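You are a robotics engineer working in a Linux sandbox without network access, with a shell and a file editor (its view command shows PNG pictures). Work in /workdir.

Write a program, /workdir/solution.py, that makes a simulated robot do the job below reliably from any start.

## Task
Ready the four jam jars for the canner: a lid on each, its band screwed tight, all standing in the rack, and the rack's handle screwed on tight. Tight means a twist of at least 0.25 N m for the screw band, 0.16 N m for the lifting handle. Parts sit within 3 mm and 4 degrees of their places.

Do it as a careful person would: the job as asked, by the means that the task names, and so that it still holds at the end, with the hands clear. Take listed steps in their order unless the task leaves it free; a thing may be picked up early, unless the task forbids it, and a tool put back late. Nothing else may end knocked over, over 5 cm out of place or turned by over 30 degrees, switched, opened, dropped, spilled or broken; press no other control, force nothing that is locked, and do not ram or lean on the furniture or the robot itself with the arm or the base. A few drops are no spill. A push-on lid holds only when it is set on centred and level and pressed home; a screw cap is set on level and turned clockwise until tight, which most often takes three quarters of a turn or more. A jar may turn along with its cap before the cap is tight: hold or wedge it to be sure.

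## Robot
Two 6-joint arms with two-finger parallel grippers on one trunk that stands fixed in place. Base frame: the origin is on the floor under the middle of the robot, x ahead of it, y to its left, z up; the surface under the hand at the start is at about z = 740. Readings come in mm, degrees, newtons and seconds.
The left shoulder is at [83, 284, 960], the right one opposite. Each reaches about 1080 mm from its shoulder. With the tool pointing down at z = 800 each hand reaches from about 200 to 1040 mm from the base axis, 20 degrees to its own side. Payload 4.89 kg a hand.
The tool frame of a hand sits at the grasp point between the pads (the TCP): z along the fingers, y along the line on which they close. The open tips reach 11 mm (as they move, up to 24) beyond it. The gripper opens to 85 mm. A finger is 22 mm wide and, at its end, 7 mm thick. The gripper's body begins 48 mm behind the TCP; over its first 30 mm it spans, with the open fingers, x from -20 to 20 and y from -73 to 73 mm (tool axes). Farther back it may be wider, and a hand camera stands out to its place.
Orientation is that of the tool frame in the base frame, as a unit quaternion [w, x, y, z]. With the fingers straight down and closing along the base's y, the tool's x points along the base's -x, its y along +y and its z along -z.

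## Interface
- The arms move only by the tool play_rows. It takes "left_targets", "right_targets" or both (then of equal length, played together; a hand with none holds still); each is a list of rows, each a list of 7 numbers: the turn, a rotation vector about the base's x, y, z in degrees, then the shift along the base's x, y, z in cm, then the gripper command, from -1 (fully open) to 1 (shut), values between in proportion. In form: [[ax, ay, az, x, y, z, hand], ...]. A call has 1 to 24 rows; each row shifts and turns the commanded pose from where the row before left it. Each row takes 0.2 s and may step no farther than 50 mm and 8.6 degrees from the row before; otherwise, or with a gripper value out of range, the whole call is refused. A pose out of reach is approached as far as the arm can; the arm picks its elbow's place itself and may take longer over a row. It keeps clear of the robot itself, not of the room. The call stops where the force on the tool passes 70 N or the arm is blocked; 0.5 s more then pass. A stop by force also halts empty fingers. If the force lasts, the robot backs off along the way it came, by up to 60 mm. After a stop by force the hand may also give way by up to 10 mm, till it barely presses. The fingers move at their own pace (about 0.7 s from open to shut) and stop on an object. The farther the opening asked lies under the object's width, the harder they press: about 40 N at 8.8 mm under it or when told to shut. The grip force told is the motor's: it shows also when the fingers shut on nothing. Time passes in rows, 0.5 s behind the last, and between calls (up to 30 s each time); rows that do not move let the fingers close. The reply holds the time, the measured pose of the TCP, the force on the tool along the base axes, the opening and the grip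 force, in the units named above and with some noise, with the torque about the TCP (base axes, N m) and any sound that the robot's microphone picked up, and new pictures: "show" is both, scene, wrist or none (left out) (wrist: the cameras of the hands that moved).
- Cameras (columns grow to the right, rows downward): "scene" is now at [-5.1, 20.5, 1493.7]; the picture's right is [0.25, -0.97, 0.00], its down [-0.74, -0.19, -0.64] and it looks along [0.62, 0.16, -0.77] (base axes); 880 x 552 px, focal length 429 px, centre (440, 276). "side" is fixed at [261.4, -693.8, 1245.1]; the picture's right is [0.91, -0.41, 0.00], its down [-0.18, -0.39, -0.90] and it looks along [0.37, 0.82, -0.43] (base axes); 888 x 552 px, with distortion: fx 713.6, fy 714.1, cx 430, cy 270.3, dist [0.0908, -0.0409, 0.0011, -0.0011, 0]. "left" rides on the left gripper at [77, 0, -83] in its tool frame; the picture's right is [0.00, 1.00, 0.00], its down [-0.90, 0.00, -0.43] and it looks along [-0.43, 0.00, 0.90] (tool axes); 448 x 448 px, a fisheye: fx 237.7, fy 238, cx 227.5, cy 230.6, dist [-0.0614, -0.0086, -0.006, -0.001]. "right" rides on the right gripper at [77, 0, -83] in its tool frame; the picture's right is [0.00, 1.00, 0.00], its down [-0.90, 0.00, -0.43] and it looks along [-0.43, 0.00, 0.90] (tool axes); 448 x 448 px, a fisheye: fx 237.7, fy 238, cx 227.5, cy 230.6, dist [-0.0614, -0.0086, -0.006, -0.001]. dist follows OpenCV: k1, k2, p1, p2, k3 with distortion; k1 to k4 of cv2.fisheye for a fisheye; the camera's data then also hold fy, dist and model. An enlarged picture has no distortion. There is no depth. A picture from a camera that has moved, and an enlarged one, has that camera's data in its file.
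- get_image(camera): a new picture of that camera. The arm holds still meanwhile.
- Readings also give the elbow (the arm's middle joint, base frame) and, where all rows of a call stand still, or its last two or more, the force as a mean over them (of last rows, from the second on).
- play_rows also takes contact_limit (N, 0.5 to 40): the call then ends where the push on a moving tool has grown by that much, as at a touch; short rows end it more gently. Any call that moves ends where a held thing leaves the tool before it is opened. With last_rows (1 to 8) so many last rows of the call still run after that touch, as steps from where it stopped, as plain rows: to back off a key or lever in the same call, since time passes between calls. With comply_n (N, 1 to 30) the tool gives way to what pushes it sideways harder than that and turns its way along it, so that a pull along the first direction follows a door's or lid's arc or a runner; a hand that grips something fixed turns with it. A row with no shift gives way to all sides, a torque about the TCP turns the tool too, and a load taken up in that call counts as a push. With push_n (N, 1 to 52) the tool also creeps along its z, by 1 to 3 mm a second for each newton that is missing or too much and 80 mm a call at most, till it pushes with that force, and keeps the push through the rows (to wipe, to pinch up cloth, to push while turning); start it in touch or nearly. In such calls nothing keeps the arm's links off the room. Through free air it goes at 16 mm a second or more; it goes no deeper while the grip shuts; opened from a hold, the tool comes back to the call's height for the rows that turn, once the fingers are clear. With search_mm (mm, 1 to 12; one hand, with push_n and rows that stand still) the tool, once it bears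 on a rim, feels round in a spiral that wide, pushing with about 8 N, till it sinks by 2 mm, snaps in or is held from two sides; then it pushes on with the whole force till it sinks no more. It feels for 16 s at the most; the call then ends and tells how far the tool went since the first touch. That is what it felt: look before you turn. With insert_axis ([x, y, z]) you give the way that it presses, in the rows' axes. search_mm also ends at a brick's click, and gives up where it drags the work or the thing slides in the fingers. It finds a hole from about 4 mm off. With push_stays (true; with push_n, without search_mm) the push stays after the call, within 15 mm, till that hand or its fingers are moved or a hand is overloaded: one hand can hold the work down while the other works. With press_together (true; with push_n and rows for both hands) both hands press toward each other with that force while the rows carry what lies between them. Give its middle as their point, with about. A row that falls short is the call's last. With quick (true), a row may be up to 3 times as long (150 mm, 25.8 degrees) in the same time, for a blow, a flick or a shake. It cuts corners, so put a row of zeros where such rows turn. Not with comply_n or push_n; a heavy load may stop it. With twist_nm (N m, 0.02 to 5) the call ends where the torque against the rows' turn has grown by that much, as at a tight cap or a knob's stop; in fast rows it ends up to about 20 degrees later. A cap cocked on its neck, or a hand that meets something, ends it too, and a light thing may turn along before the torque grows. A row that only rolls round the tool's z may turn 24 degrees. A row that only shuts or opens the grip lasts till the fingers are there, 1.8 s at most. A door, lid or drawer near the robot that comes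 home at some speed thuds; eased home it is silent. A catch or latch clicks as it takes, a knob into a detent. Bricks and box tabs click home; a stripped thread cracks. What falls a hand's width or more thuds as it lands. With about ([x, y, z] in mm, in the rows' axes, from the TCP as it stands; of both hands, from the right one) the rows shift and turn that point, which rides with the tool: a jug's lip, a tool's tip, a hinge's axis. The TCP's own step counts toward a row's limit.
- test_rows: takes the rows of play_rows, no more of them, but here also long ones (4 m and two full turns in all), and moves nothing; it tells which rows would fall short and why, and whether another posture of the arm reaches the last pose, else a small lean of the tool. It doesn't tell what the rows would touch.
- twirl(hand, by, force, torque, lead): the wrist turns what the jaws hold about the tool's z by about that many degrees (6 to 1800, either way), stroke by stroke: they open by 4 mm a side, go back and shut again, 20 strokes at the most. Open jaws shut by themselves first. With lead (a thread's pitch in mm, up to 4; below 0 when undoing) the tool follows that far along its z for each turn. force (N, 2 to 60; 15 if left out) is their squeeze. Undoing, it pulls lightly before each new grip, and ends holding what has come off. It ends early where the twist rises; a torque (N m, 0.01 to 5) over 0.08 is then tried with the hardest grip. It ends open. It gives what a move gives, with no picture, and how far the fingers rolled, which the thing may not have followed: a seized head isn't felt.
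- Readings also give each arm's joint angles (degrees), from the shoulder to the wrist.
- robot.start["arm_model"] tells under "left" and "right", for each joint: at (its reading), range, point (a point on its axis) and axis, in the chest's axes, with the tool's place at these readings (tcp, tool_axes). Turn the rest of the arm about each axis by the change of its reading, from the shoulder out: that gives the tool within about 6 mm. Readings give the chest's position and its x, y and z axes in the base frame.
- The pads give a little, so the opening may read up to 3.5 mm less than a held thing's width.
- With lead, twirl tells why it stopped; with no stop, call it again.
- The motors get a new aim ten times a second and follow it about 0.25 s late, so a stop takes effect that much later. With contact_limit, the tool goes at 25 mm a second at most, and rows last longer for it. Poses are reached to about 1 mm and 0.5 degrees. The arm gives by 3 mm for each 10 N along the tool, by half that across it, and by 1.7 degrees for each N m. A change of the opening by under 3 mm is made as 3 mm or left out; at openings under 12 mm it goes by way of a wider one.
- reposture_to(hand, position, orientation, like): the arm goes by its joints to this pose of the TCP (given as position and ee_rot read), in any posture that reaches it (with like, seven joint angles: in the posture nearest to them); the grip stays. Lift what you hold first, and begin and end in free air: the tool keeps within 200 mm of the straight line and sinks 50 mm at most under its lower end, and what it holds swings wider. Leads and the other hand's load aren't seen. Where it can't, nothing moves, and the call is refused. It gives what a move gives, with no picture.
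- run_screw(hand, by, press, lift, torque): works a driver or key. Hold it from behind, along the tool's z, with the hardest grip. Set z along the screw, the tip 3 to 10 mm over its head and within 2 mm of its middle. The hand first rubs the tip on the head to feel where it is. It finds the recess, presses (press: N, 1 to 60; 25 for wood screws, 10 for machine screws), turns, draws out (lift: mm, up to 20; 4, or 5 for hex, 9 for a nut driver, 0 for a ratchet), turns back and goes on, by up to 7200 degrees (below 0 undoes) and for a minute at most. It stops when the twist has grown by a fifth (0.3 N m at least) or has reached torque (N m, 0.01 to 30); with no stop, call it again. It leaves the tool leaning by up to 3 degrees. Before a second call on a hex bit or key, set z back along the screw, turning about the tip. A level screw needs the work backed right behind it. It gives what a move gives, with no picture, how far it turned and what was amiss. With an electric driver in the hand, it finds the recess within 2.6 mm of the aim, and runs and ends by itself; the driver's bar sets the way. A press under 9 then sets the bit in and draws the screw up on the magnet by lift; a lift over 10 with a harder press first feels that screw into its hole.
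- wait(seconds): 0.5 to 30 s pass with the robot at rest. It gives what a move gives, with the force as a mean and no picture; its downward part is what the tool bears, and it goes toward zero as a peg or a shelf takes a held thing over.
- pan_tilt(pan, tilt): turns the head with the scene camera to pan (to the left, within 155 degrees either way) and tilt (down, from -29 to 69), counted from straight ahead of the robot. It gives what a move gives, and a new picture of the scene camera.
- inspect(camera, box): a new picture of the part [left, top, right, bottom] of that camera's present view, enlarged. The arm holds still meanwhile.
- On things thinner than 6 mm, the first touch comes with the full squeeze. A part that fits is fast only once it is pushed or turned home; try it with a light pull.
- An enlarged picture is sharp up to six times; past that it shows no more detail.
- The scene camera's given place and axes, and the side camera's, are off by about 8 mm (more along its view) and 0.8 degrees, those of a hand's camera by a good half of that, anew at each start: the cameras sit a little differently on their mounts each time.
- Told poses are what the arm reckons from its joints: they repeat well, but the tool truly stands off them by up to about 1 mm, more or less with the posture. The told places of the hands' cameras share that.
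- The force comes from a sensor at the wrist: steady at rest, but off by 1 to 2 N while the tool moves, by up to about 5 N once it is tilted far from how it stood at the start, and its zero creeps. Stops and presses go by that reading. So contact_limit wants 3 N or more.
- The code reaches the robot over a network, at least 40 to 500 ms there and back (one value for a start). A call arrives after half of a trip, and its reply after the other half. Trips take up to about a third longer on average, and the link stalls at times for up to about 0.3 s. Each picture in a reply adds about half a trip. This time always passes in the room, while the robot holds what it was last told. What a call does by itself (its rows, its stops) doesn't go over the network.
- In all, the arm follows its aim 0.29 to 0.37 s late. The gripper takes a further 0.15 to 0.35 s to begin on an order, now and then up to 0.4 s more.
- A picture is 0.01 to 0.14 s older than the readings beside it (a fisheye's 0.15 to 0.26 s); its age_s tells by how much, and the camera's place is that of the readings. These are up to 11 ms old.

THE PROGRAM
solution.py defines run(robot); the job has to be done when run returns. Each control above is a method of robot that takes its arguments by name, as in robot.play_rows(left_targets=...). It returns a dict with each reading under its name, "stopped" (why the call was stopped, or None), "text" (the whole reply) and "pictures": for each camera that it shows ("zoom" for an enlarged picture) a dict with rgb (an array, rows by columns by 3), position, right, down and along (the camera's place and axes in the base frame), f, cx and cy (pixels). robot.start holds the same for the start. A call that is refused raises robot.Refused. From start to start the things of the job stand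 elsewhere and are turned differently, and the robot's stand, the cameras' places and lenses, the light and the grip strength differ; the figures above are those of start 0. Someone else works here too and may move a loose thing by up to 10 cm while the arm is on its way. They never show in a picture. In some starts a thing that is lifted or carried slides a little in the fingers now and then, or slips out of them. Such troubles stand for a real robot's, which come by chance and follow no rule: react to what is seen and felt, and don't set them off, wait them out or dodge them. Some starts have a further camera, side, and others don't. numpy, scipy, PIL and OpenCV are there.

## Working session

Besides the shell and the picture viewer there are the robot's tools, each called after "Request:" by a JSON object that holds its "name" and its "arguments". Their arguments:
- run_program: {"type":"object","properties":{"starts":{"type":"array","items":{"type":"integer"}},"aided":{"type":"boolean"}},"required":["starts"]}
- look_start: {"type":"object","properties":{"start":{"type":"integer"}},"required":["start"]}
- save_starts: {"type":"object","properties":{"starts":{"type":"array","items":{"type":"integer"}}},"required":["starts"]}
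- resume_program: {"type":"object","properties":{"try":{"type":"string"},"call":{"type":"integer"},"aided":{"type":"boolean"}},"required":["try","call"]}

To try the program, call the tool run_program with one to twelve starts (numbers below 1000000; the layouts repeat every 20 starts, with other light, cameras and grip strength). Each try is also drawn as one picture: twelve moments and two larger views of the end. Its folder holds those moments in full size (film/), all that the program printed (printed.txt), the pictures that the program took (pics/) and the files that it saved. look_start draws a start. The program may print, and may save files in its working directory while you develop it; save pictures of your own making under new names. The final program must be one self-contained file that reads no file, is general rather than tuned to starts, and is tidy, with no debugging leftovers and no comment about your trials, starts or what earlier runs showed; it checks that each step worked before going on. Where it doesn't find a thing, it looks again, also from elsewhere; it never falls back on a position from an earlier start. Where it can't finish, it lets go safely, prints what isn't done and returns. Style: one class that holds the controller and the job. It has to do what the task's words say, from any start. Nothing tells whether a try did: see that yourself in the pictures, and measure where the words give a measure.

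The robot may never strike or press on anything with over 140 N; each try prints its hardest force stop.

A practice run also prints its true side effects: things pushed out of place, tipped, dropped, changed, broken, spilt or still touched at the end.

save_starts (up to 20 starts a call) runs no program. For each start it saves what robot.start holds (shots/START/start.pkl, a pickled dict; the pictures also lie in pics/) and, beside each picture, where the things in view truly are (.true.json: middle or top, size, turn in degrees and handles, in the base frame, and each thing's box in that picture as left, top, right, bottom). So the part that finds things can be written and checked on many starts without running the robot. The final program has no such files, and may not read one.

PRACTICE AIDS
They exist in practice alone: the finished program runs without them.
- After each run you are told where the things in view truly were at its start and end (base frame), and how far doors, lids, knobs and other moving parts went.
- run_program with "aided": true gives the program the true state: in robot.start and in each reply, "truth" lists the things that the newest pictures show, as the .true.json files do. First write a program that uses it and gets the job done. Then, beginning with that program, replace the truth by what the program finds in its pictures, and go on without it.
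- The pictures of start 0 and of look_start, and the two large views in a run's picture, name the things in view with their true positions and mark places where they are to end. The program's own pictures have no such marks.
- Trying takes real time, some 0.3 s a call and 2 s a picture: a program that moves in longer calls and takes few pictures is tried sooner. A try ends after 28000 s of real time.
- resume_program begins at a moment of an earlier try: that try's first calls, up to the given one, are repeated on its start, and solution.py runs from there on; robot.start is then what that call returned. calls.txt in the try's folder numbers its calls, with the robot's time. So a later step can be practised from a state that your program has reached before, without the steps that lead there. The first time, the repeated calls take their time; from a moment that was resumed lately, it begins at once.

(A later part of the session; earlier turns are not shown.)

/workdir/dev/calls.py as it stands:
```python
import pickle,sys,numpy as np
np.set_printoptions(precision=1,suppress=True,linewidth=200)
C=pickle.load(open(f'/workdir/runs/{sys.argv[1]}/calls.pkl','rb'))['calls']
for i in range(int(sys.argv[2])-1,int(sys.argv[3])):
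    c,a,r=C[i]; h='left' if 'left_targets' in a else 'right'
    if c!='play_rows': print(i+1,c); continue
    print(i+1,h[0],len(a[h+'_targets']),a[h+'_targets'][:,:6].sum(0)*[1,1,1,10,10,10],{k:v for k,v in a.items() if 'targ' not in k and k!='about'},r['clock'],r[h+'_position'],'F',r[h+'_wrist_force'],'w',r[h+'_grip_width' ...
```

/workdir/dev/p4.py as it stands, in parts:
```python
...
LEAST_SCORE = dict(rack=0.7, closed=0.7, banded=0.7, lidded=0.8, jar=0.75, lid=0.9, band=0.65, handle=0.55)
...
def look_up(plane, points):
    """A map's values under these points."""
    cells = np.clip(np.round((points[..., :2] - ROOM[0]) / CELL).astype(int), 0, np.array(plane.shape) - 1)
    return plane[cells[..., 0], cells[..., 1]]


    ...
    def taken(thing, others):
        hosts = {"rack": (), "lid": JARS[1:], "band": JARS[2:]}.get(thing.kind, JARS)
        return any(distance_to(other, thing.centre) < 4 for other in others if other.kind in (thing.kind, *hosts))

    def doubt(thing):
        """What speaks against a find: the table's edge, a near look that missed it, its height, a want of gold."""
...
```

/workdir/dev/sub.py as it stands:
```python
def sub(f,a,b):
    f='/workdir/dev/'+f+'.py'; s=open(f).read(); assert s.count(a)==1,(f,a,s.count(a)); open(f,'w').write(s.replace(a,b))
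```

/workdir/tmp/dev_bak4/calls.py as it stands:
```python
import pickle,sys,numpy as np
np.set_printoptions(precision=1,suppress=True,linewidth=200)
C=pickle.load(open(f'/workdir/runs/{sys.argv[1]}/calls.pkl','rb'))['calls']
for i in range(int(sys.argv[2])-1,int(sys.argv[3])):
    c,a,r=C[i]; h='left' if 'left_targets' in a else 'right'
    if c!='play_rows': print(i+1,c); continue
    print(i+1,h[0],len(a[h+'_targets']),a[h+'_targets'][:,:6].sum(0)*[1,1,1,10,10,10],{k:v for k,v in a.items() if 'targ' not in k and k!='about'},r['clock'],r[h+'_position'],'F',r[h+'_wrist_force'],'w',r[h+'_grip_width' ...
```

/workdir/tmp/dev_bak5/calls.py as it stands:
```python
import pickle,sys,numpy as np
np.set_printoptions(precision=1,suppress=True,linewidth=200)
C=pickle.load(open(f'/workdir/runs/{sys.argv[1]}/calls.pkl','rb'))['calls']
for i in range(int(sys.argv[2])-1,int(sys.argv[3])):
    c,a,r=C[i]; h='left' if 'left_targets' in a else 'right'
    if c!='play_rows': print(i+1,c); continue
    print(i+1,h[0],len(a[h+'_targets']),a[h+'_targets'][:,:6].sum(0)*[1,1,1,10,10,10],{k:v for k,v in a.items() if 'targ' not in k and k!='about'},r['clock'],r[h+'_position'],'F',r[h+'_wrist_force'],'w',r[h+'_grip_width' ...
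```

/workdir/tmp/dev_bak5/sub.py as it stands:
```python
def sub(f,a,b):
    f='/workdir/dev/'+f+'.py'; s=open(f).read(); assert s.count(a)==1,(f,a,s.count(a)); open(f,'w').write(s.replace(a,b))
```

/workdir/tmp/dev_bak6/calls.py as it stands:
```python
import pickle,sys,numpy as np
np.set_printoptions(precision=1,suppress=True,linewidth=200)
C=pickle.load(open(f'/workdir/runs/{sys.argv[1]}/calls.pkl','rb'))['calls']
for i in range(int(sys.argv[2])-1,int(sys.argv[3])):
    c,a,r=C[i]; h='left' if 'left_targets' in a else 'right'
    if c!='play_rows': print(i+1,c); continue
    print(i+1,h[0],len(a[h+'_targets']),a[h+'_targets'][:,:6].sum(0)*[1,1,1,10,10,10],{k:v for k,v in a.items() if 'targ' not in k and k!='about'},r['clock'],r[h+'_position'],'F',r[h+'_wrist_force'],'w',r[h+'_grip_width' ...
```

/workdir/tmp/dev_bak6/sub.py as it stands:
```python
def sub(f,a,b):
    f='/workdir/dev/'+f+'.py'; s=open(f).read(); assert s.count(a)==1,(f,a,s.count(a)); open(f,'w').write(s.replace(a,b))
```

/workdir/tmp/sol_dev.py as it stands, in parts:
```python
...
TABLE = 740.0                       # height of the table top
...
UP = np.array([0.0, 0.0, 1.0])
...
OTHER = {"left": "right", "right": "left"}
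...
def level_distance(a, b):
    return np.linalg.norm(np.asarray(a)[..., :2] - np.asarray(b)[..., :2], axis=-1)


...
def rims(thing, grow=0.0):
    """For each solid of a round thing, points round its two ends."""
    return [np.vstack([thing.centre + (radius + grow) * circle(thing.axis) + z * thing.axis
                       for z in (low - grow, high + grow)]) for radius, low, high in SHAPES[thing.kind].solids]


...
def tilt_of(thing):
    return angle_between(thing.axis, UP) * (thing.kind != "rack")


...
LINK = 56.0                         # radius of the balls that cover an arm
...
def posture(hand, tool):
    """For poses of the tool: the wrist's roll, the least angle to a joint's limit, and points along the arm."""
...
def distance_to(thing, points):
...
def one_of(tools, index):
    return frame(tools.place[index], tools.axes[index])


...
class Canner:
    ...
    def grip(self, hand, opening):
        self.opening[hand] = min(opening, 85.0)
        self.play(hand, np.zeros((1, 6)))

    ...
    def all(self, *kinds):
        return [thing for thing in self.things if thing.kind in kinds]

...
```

```bash
cd /workdir; for k in "closed to 0.0" "does not go into" "cannot be reached"; do grep -B14 -A3 "$k" runs/029_start287/log.txt | grep -v -E "^     (lid|band|rack|jar)|turn" | cut -c1-210; echo ------; done; grep -B8 -A12 "not stand upright" runs/029_start286/log.txt | cut -c1-260
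```

```text
     closed[784.  164.8 790.9] t2 s1.44
     handle[709.9  33.  777.3] t90 s0.88
1120 #517 PUT_ON band
1134 #521   look r band[880.7 -82.  757.5] t0 s1.47 d [-0.9  2.1 -0.1] n3  ERR[ 0.7 -0.  -0.5]/t0
1146 #528 RAISED RuntimeError [('step', 1697), ('put_on', 1579), ('bring', 1486), ('_f', 1864), ('fetch', 1378), ('take', 1352), ('close_on', 1332), ('shut', 1337)] ['band[880.3 -82.  757.5] t0 s1.51', 'band[88
Trouble: the right hand closed to 0.0 mm, not 57
1199 #556 stock missing [] 
------
1897 #921   look l band[455.1  -2.6 821.2] t0 s1.46 d [-0.1 -0.8  1.2] n1  ERR[ 0.1 -0.6  1.2]/t0
1901 #923 TO_RACK 
1907 #926   look l closed[454.9  -2.8 781. ] t0 s1.40 d [-0.2 -0.3  0. ] n1  ERR[-0.1 -0.8 -0. ]/t0
1917 #932   grip l w 56.9 tilt 0 off [ 0.3 -0.7  0.4] F [1.5, -1.0, 0.2]
1917 #933   ref [ 1.9  0.1 -2.5] 1.0deg s1.25  TRUE[ 0.3 -0.1  0. ]/t0
1922 #936   look l rack[737.4 124.1 740. ] t0 s0.96 d [ 0.5 -0.4  0. ] n1  ERR[ 1.4 -0.9  0. ]/t0
1922 #937   load l closed slide [-0.4  0.   0.3] 0.6deg s1.25/1.33  ['1.33']  TRUE[0.7 0.8 0.2]/t1
1929 #941   lower l closed 35.0 F [1.0, -1.0, -1.5] touch
1929 #941 RAISED RuntimeError [('step', 1693), ('to_rack', 1632)] ['rack[737.4 124.1 740. ] t0 s0.96']
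Trouble: the jar does not go into its ring
1943 #946   lower l closed 0.4 F [0.9, -0.8, -2.8] touch
1948 #950   look l closed[453.6 153.1 781. ] t0 s1.57 d [ 1.6 -0.9 -0. ] n1  ERR[-0.4 -0.9 -0. ]/t0
2055 #1002 stock missing [] 
------
2408 #1175 RAISED RuntimeError [('step', 1703), ('fit_handle', 1661), ('bring', 1491), ('hover', 1140), ('travel', 1127), ('_fo', 1883), ('_drop', 1878)] ['handle[ 504.8 -209.3  801.5] t0 s0.81', 'handle[ 505. 
Trouble: test drop of the handle
2455 #1201 stock missing [] 
     closed[688.8  84.6 789.3] t4 s1.62
     closed[781.   79.4 789.3] t4 s1.50
     closed[695.5 168.6 791.5] t7 s1.35
     closed[785.6 162.  791.7] t6 s1.27
     handle[619.8  -1.6 754.4] t90 s1.18
2455 #1201 SET_ASIDE 
2476 #1206   look l handle[617.   -2.2 754.2] t89 s0.91 d [-3.  -0.8 -1.1] n3  ERR[-1.2 -0.4 -0.7]/t87
2476 #1206 EXAMINE 
2488 #1211   look r handle[619.   -1.9 753.7] t86 s0.86 d [2.1 0.4 0.5] n3  ERR[ 1.   0.  -0.2]/t87
2488 #1211 RAISED RuntimeError [('step', 1691), ('set_aside', 1479)] ['handle[619.2  -1.6 753.6] t87 s0.91', 'handle[619.   -2.  753.8] t86 s0.88', 'handle[619.   -1.9 753.7] t86 s0.86']
Trouble: the handle cannot be reached
2541 #1239 stock missing [] 
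     closed[688.9  84.5 789. ] t3 s1.64
     closed[781.5  78.7 788.8] t4 s1.49
------
     lid[889.3 -75.1 761.8] t31 s1.11
     handle[ 927.5 -218.7  805.7] t0 s0.86
1482 #710 PUT_ON lid
1497 #714   look r lid[886.2 -75.9 765.3] t180 s0.35 d [-1.8 -1.1  1.6] n4  ERR[-0.5  0.8 -0.6]/t37
1507 #719   grip r w 48.3 tilt 14 off [-0.4 -0.4  0.2] F [-0.2, 0.8, 1.3]
1507 #720   ref [-1.1  0.   2.3] 4.8deg s0.73  TRUE[ 1.5 -0.1 -0.4]/t36
1513 #723   look r jar[525.9  -5.4 769.4] t166 s0.59 d [ 4.6  0.7 -0.3] n2  ERR[ 2.9  1.1 -0.6]/t0
1513 #723 RAISED RuntimeError [('step', 1699), ('put_on', 1579), ('bring', 1494)] ['jar[522.9  -1.9 780.4] t9 s0.84', 'jar[525.9  -5.4 769.4] t166 s0.59']
Trouble: the jar does not stand upright
1520 #726   load r lid slide [ 0.8 -0.  -0.4] 0.4deg s0.73/0.79  ['0.79']  TRUE[1.2 0.  0.4]/t2
1526 #729   lower r lid 2.9 F [-4.0, 1.1, 3.8] touch
1531 #733   look r lid[544.3 196.9 745. ] t0 s1.44 d [ 0.3 -1.1 -0. ] n1  ERR[-0.7  0.9 -0. ]/t0
1581 #760 stock missing [] 
     closed[844.1 305.6 790.5] t3 s1.55
     jar[518.1  -2.8 781. ] t2 s1.49
     lid[546.8 197.4 744.9] t1 s1.37
     closed[785.  189.  789.9] t6 s1.33
     rack[814.8 249.8 740. ] t0 s1.28
     band[ 982.7 -117.   754.3] t3 s1.31
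     closed[869.2 225.4 791. ] t2 s1.08
     handle[ 927.2 -218.7  805. ] t0 s0.83
```

```bash
cd /workdir; python3 dev/calls.py 029_start287 933 943 | cut -c1-260; grep -B8 "1901 #923" runs/029_start287/log.txt | head -3; grep -A9 "2055 #1002" runs/029_start287/log.txt;  grep -E "lower . closed" runs/02[5-9]*/log.txt | awk '{print $6}' | sort -n | tail -5; grep -B3 -A22 "DROPPED closed" runs/029_start292/log.txt | grep -v -E "^     (lid|band|rack|jar|handle)|turn" | tail -42 | cut -c1-150
```

```text
933 inspect
934 l 5 [ 0.  0.  0.  0.  0. 40.] {} 1919.9 [454.4, -2.4, 871.5] F [1.8, -0.9, -3.7] w 56.9 34.4 
935 l 8 [ -0.4  -0.2 -15.2 200.7  51.1  78.4] {} 1922.5 [655.3, 48.5, 949.7] F [1.0, -0.6, -3.3] w 56.9 34.9 
936 inspect
937 inspect
938 l 5 [  0.3  -0.1  -0.3  34.4  34.  -74.2] {} 1925.5 [689.7, 82.3, 876.0] F [0.9, -1.0, -3.0] w 56.9 34.4 
939 l 1 [ 0.3 -0.1  0.2 -0.   0.2 -0.5] {} 1926.6 [690.0, 82.3, 875.0] F [1.4, -1.1, -2.7] w 56.9 34.9 
940 l 1 [-0.3  0.4  0.2 -0.3  0.2  0.5] {} 1927.8 [689.9, 82.4, 875.8] F [1.3, -1.2, -3.4] w 56.9 35.0 
941 l 17 [  0.3  -0.1  -0.3  -0.2   0.1 -42.3] {'contact_limit': 7} 1929.3 [690.6, 82.7, 874.5] F [1.0, -1.0, -1.5] w 56.9 34.2 stopped in row 4 (left hand): the force on the tool changed by as much as was asked; the commanded pose now lies on the row's line, 
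942 l 4 [ 0.  0.  0.  0.  0. 30.] {} 1931.0 [689.4, 82.6, 904.1] F [1.5, -0.8, -4.0] w 56.9 34.5 
943 l 17 [   0.3   -0.1   -0.3 -237.2   71.6  -36.6] {} 1936.4 [452.6, 154.5, 867.6] F [1.4, -1.0, -2.5] w 56.9 33.9 
1885 #911     turn -2 roll -92 M 0.18 p [455.1  -2.3 832.9] F [1.5, -0.2, 3.6] 
1886 #912     turn -1 roll -93 M 0.16 p [455.2  -2.3 832.9] F [1.5, -0.3, 3.5] 
1887 #913     turn -1 roll -94 M 0.43 p [455.2  -2.3 832.8] F [-0.4, 0.1, 5.9] 
2055 #1002 stock missing [] 
     closed[694.7 171.1 791.7] t2 s1.74
     closed[782.1  75.9 790.6] t2 s1.73
     closed[453.2 153.1 783.4] t1 s1.66
     closed[786.2 164.7 792.2] t4 s1.61
     rack[737.2 124.3 740. ] t0 s1.42
     handle[701.7  42.1 780.5] t108 s0.78
2055 #1002 SET_ASIDE 
2073 #1007   look l handle[700.7  45.  782.9] t108 s0.81 d [-1.   2.9  2.4] n3  ERR[-0.3  0.   1.9]/t108
2083 #1012   grip l w 10.1 tilt 45 off [0.  0.5 0.6] F [1.4, -0.7, -1.1]
2083 #1013   ref [-1.3  0.9  2.4] 0.2deg s0.24  TRUE[1.  0.2 1.9]/t108
2089 #1016 DROPPED handle at [696.2  44.  848.3]
2089 #1016 RAISED RuntimeError [('step', 1691), ('set_aside', 1473), ('move_away', 1465), ('_f', 1867), ('_drop', 1878)] ['handle[701.7  43.6 782. ] t108 s0.90', 'handle[700.7  45.  782.9] t108 s0.80', 'handle[700.7  45.  782.9] t108 s0.81']
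Trouble: test drop of the handle
2198 #1070 stock missing [] 
     closed[694.7 171.6 791. ] t2 s1.77
     closed[781.9  76.  789.9] t1 s1.76
1.4
1.8
4.1
23.6
35.0
1768 #952   grip l w 56.4 tilt 0 off [ 0.2  0.2 -0.4] F [0.7, 0.8, 2.0]
1768 #953   ref [ 1.4 -0.4 -1.7] 0.3deg s1.31  TRUE[ 0.2 -0.1  0. ]/t0
1772 #955    SOUND heard: thud
1774 #956 DROPPED closed at [308.5  -0.7 989.7]
1774 #956 RAISED RuntimeError [('step', 1693), ('to_rack', 1628), ('bring', 1491), ('hover', 1140), ('travel', 1127), ('_fo', 1883), ('_drop', 1878)] 
Trouble: test drop of the closed
1815 #982 stock missing [] 
     closed[576.4  37.2 790.5] t4 s1.75
     closed[666.1 132.1 790.1] t6 s1.42
     closed[574.2 129.3 790.7] t7 s1.39
     closed[388.4 151.6 769.7] t93 s1.47
1815 #982 TO_RACK 
1829 #986   look r closed[392.  153.1 769.9] t91 s1.52 d [3.6 1.4 0.2] n3  ERR[1.  0.  1.9]/t90
1841 #993   grip r w 55.1 tilt 21 off [ 0.5 -0.7  0.6] F [0.0, -1.0, -0.9]
1841 #994   ref [ 0.1 -0.1  0.9] 0.4deg s1.39  TRUE[-0.3 -0.2  2.2]/t90
1852 #998 RAISED RuntimeError [('step', 1693), ('to_rack', 1628), ('bring', 1492), ('look', 1205)] ['rack[605.5  82.8 740. ] t0 s0.06', 'rack[603.   8
Trouble: the rack is not where it was
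1865 #1003   lower r closed 1.8 F [0.7, -0.3, -4.0] touch
1871 #1009   look r closed[ 344.1 -194.7  769.6] t91 s1.51 d [ 0.1 -0.7  1. ] n3  ERR[ 0.1 -0.7  1.6]/t90
1959 #1061 stock missing [] 
     closed[668.8 127.  790.6] t1 s1.76
     closed[578.9  36.9 789.9] t2 s1.50
     closed[575.  124.5 790.7] t2 s1.46
     closed[ 344.  -196.   769.8] t93 s1.30
--
1978 #1072   grip r w 56.1 tilt 66 off [-0.6 -0.3  0.5] F [2.5, -0.6, -1.5]
1978 #1073   ref [-0.6  0.4  2.2] 1.6deg s1.21  TRUE[-0.8  0.4  0.3]/t90
1982 #1075    SOUND heard: thud
1984 #1076 DROPPED closed at [ 343.8 -144.4  923.8]
1984 #1076 RAISED RuntimeError [('step', 1693), ('to_rack', 1628), ('bring', 1491), ('hover', 1140), ('travel', 1127), ('_fo', 1883), ('_drop', 1878)]
Trouble: test drop of the closed
2079 #1128 stock missing ['closed'] 
     closed[668.7 126.5 790.3] t2 s1.75
     closed[579.4  37.3 790.2] t3 s1.48
     closed[574.8 124.4 790.5] t2 s1.44
2079 #1128 FIT_HANDLE 
2093 #1132   look r handle[ 514.3 -365.8  810.5] t0 s0.83 d [-1.   0.8  1.5] n3  ERR[-0.7  0.2  0.5]/t0
2099 #1135   grip r w 31.4 tilt 0 off [ 0.2 -0.2  0.1] F [0.6, -0.2, -0.1]
2099 #1136   ref [0.2 0.4 0.7] 0.2deg s0.66  TRUE[ 0.4 -0.2 -0.5]/t0
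2105 #1139   look r rack[623.5  82.4 740. ] t0 s1.16 d [0.6 1.2 0. ] n1  ERR[-0.5  0.4  0. ]/t0
2105 #1140   load r handle slide [-0.3 -0.1  0.9] 0.0deg s0.66/0.64  ['0.64']  TRUE[ 0.1  0.4 -0.1]/t0
2114 #1144   lower r handle 0.7 F [-0.1, -1.5, 0.0] touch
```

```bash
cd /workdir; cat > /tmp/e.py <<'E'
import sys; sys.path.insert(0,'dev')
from sub import sub
sub('p6','''[:1 if support and thing.kind == "handle" else None]):''','''[:1 if support and support.kind == "rack" else None]):''')
sub('p5','''    return Record(roll=roll, margin=margin, points=np.stack(points, -2))''','''    root = [base + 134 * inward + share * (elbow - base) for share in (0, 0.25)]
    return Record(roll=roll, margin=margin, points=np.stack(points, -2), root=root)''')
sub('p5','''    for ball in posture(OTHER[hand], other).points:
        gap = np.minimum(gap, np.linalg.norm(body - ball, axis=-1) - LINK - 25 - 0.75 * wants)
''','''    other_arm = posture(OTHER[hand], other)
    for balls, berth in ((other_arm.points, 25 + 0.75 * wants), (other_arm.root, 35)):
        for ball in balls:
            gap = np.minimum(gap, np.linalg.norm(body - ball, axis=-1) - LINK - berth)
''')
sub('p5','''    for failed in room.failed:
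        alike = np.abs(tools.axes[..., 1] @ failed.axes[:, 1]) > 0.8
        worth = np.where(alike & (level_distance(tools.place, failed.place) < 25), 0.7 * worth, worth)
    return tools, np.where(gap > 1.5, worth, -100).reshape(len(grip.leans), -1)''','''    # Grasps like one that went wrong are worth less, and the same one is given up at the third time.
    repeats = 0
    for failed in room.failed:
        agreement, near = (tools.axes * failed.axes).sum(1), level_distance(tools.place, failed.place) < 25
        worth = np.where(near & (np.abs(agreement[:, 1]) > 0.8), 0.7 * worth, worth)
        repeats = repeats + (near & (agreement.min(1) > 0.9))
    return tools, np.where((gap > 1.5) & (repeats < 3), worth, -100).reshape(len(grip.leans), -1)''')
sub('p6','''        self.things, self.posts, self.aims = [], [], []''','''        self.things, self.posts, self.aims = [], [], {}''')
sub('p6','''        self.aims.append(tool)''','''        self.aims[hand] = tool''')
sub('p6','''self.all("handle"), []''','''self.all("handle"), {}''')
sub('p6','''                self.room.failed += self.aims
''','''                self.room.failed += self.aims.values()
                self.aims = {}
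''')
sub('p4','''        """What speaks against a find: the table's edge, a near look that missed it, its height, a want of gold."""
        missed = sum(other.kind == thing.kind and level_distance(other.centre, thing.centre) < 20
                     for other in room.disproved)
        bottom''','''        """What speaks against a place: the table's edge, or a near look that found nothing there."""
        missed = sum(other.kind == thing.kind and level_distance(other.centre, thing.centre) < 20
                     for other in room.disproved)
        return 0.25 * (look_up(inland, thing.centre) < 30) + 0.3 * missed

    def lead(thing):
        """How much better a find is than it has to be; one that is sunk in the table or lacks its gold loses."""
        bottom''')
sub('p4','''        return 0.25 * (look_up(inland, thing.centre) < 30) + 0.3 * missed + 0.5 * (sunk + bare)
''','''        return thing.score - LEAST_SCORE[thing.kind] - 0.5 * (sunk + bare)
''')
sub('p4','''        for option in sorted(options, key=lambda thing: doubt(thing) - thing.score - 0.2 * thing.confirmed):
            lead = option.score - LEAST_SCORE[option.kind]
            count = sum(other.kind == option.kind for other in found)
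            if count < wanted[option.kind] and lead + 0.2 * option.confirmed > 0 and not taken(option, found):
                option.weak = lead - doubt(option) < 0.15
''','''        for option in sorted(options, key=lambda thing: doubt(thing) - lead(thing) - LEAST_SCORE[thing.kind]
                             - 0.2 * thing.confirmed):
            count = sum(other.kind == option.kind for other in found)
            if count < wanted[option.kind] and lead(option) + 0.2 * option.confirmed > 0 and not taken(option, found):
                option.weak = lead(option) - doubt(option) < 0.15
''')
sub('p4','''now.stayed and now.score - doubt(now) > LEAST_SCORE[now.kind] + 0.3)''','''now.stayed and lead(now) - doubt(now) > 0.3)''')
sub('p6','''min(distance_to(rack, points).min() for points in rims(thing)) < 6''','''distance_to(rack, np.vstack(rims(thing)) * [1, 1, 0] + TABLE * UP).min() < 6''')
sub('p6','''                options.append((worth.max(), goal, one_of(tools, np.argmax(worth))))
            worth, goal, tool = max(options, key=lambda option: option[0], default=(-1, None, None))
            if worth > 0:
                return goal, tool
''','''                if worth.max() > 0:
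                    options.append((worth.max() - 0.2 * tilt_of(goal), goal, one_of(tools, np.argmax(worth))))
            if options:
                return max(options, key=lambda option: option[0])[1:]
''')
sub('p5','(0, 840, 870, 900, 940, 990, 1050)','(0, 840, 870, 900, 935, 965, 1000, 1050)')
E
python3 /tmp/e.py; sed -n '/^def identify/,/^def map_room/p' dev/p4.py
```

```text
def identify(views, room, wanted, known):
    """The wanted numbers of things of each kind; what still stands where it was known keeps its kind."""
    found, inland = [], ndimage.distance_transform_edt(room.table) * CELL

    def taken(thing, others):
        hosts = {"rack": (), "lid": JARS[1:], "band": JARS[2:]}.get(thing.kind, JARS)
        return any(distance_to(other, thing.centre) < 4 for other in others if other.kind in (thing.kind, *hosts))

    def doubt(thing):
        """What speaks against a place: the table's edge, or a near look that found nothing there."""
        missed = sum(other.kind == thing.kind and level_distance(other.centre, thing.centre) < 20
                     for other in room.disproved)
        return 0.25 * (look_up(inland, thing.centre) < 30) + 0.3 * missed

    def lead(thing):
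        """How much better a find is than it has to be; one that is sunk in the table or lacks its gold loses."""
        bottom = thing.centre[2] - (0 if thing.kind == "rack" else lowest(thing.kind, thing.axis))
        sunk = ramp(look_up(room.floor, thing.centre) - bottom, 10, 18)
        top = thing.centre + 47 * thing.axis + 23.5 * circle(thing.axis)
        bare = thing.kind in ("banded", "closed") and vote(views, "gold", top).mean() < 0.1
        return thing.score - LEAST_SCORE[thing.kind] - 0.5 * (sunk + bare)

    def accept(options):
        for option in sorted(options, key=lambda thing: doubt(thing) - lead(thing) - LEAST_SCORE[thing.kind]
                             - 0.2 * thing.confirmed):
            count = sum(other.kind == option.kind for other in found)
            if count < wanted[option.kind] and lead(option) + 0.2 * option.confirmed > 0 and not taken(option, found):
                option.weak = lead(option) - doubt(option) < 0.15
                found.append(option)

    again = [recognise(thing, views, as_it_is=3) for thing in known]
    for now, then in zip(again, known):
        now.stayed = np.linalg.norm(now.centre - then.centre) < 12
        now.confirmed = now.stayed and then.confirmed
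    accept(now for now in again if now.stayed and lead(now) - doubt(now) > 0.3)
    for kind, count in wanted.items():
        count -= sum(thing.kind == kind for thing in found)
        options = [thing for thing in again if thing.kind == kind]
        hints = [hint for hint in sightings(kind, views) if look_up(room.table, hint.centre)] if count else []
        tries = count + 5
        for hint in sorted(hints, key=lambda thing: 0.25 * (look_up(inland, thing.centre) < 30) - thing.score):
            if tries and not taken(hint, found + [option for option in options if option.score > 1.1]):
                propped = any(jar.kind == "closed" and level_distance(jar.centre, hint.centre) < 110 for jar in found)
                options.append(recognise(hint, views, propped=propped))
                tries -= 1
        accept(options)
    return found


def map_room(views):
```

```bash
cd /workdir; ls dev; wc -l dev/p*.py; cat dev/build.sh
```

```text
a1.py
a2.py
a3.py
a4.py
base.py
build.sh
c1.py
c10.py
c11.py
c12.py
c13.py
c14.py
c15.py
c2.py
c20.py
c21.py
c22.py
c23.py
c24.py
c25.py
c26.py
c27.py
c28.py
c29.py
c3.py
c30.py
c31.py
c32.py
c33.py
c34.py
c35.py
c36.py
c37.py
c38.py
c39.py
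c4.py
c40.py
c41.py
c42.py
c43.py
c44.py
c5.py
c6.py
c7.py
c8.py
c9.py
calls.py
ds.py
e1.py
e2.py
e3.py
e4.py
e5.py
e6.py
e7.py
e8.py
hook.py
lay.py
lib.py
m2.py
m3.py
m4.py
m5.py
meta.py
mont.py
o.py
p0.py
p1.py
p2.py
p3.py
p4.py
p5.py
p6.py
raw.py
rv.py
stats.py
sub.py
t1.py
t2.py
t3.py
t4.py
t5.py
v.py
v2.py
v3.py
x1.py
x2.py
x3.py
x4.py
x5.py
x6.py
   95 dev/p0.py
   29 dev/p1.py
  102 dev/p2.py
  318 dev/p3.py
  213 dev/p4.py
  245 dev/p5.py
  780 dev/p6.py
 1782 total
#!/bin/bash
cd /workdir/dev; (for i in 0 1 2 3 4 5 6; do cat p$i.py; [ $i -lt 6 ] && echo; done; [ "$1" = dev ] && cat hook.py) | python3 -c "
import sys,re
s=sys.stdin.read(); s=re.sub(r'\n{4,}','\n\n\n',s); s=re.sub(r'\n+(# -{20,})',r'\n\n\n\1',s); sys.stdout.write(s.rstrip()+'\n')" > ../solution.py; python3 -m py_compile ../solution.py && wc -l ../solution.py
```

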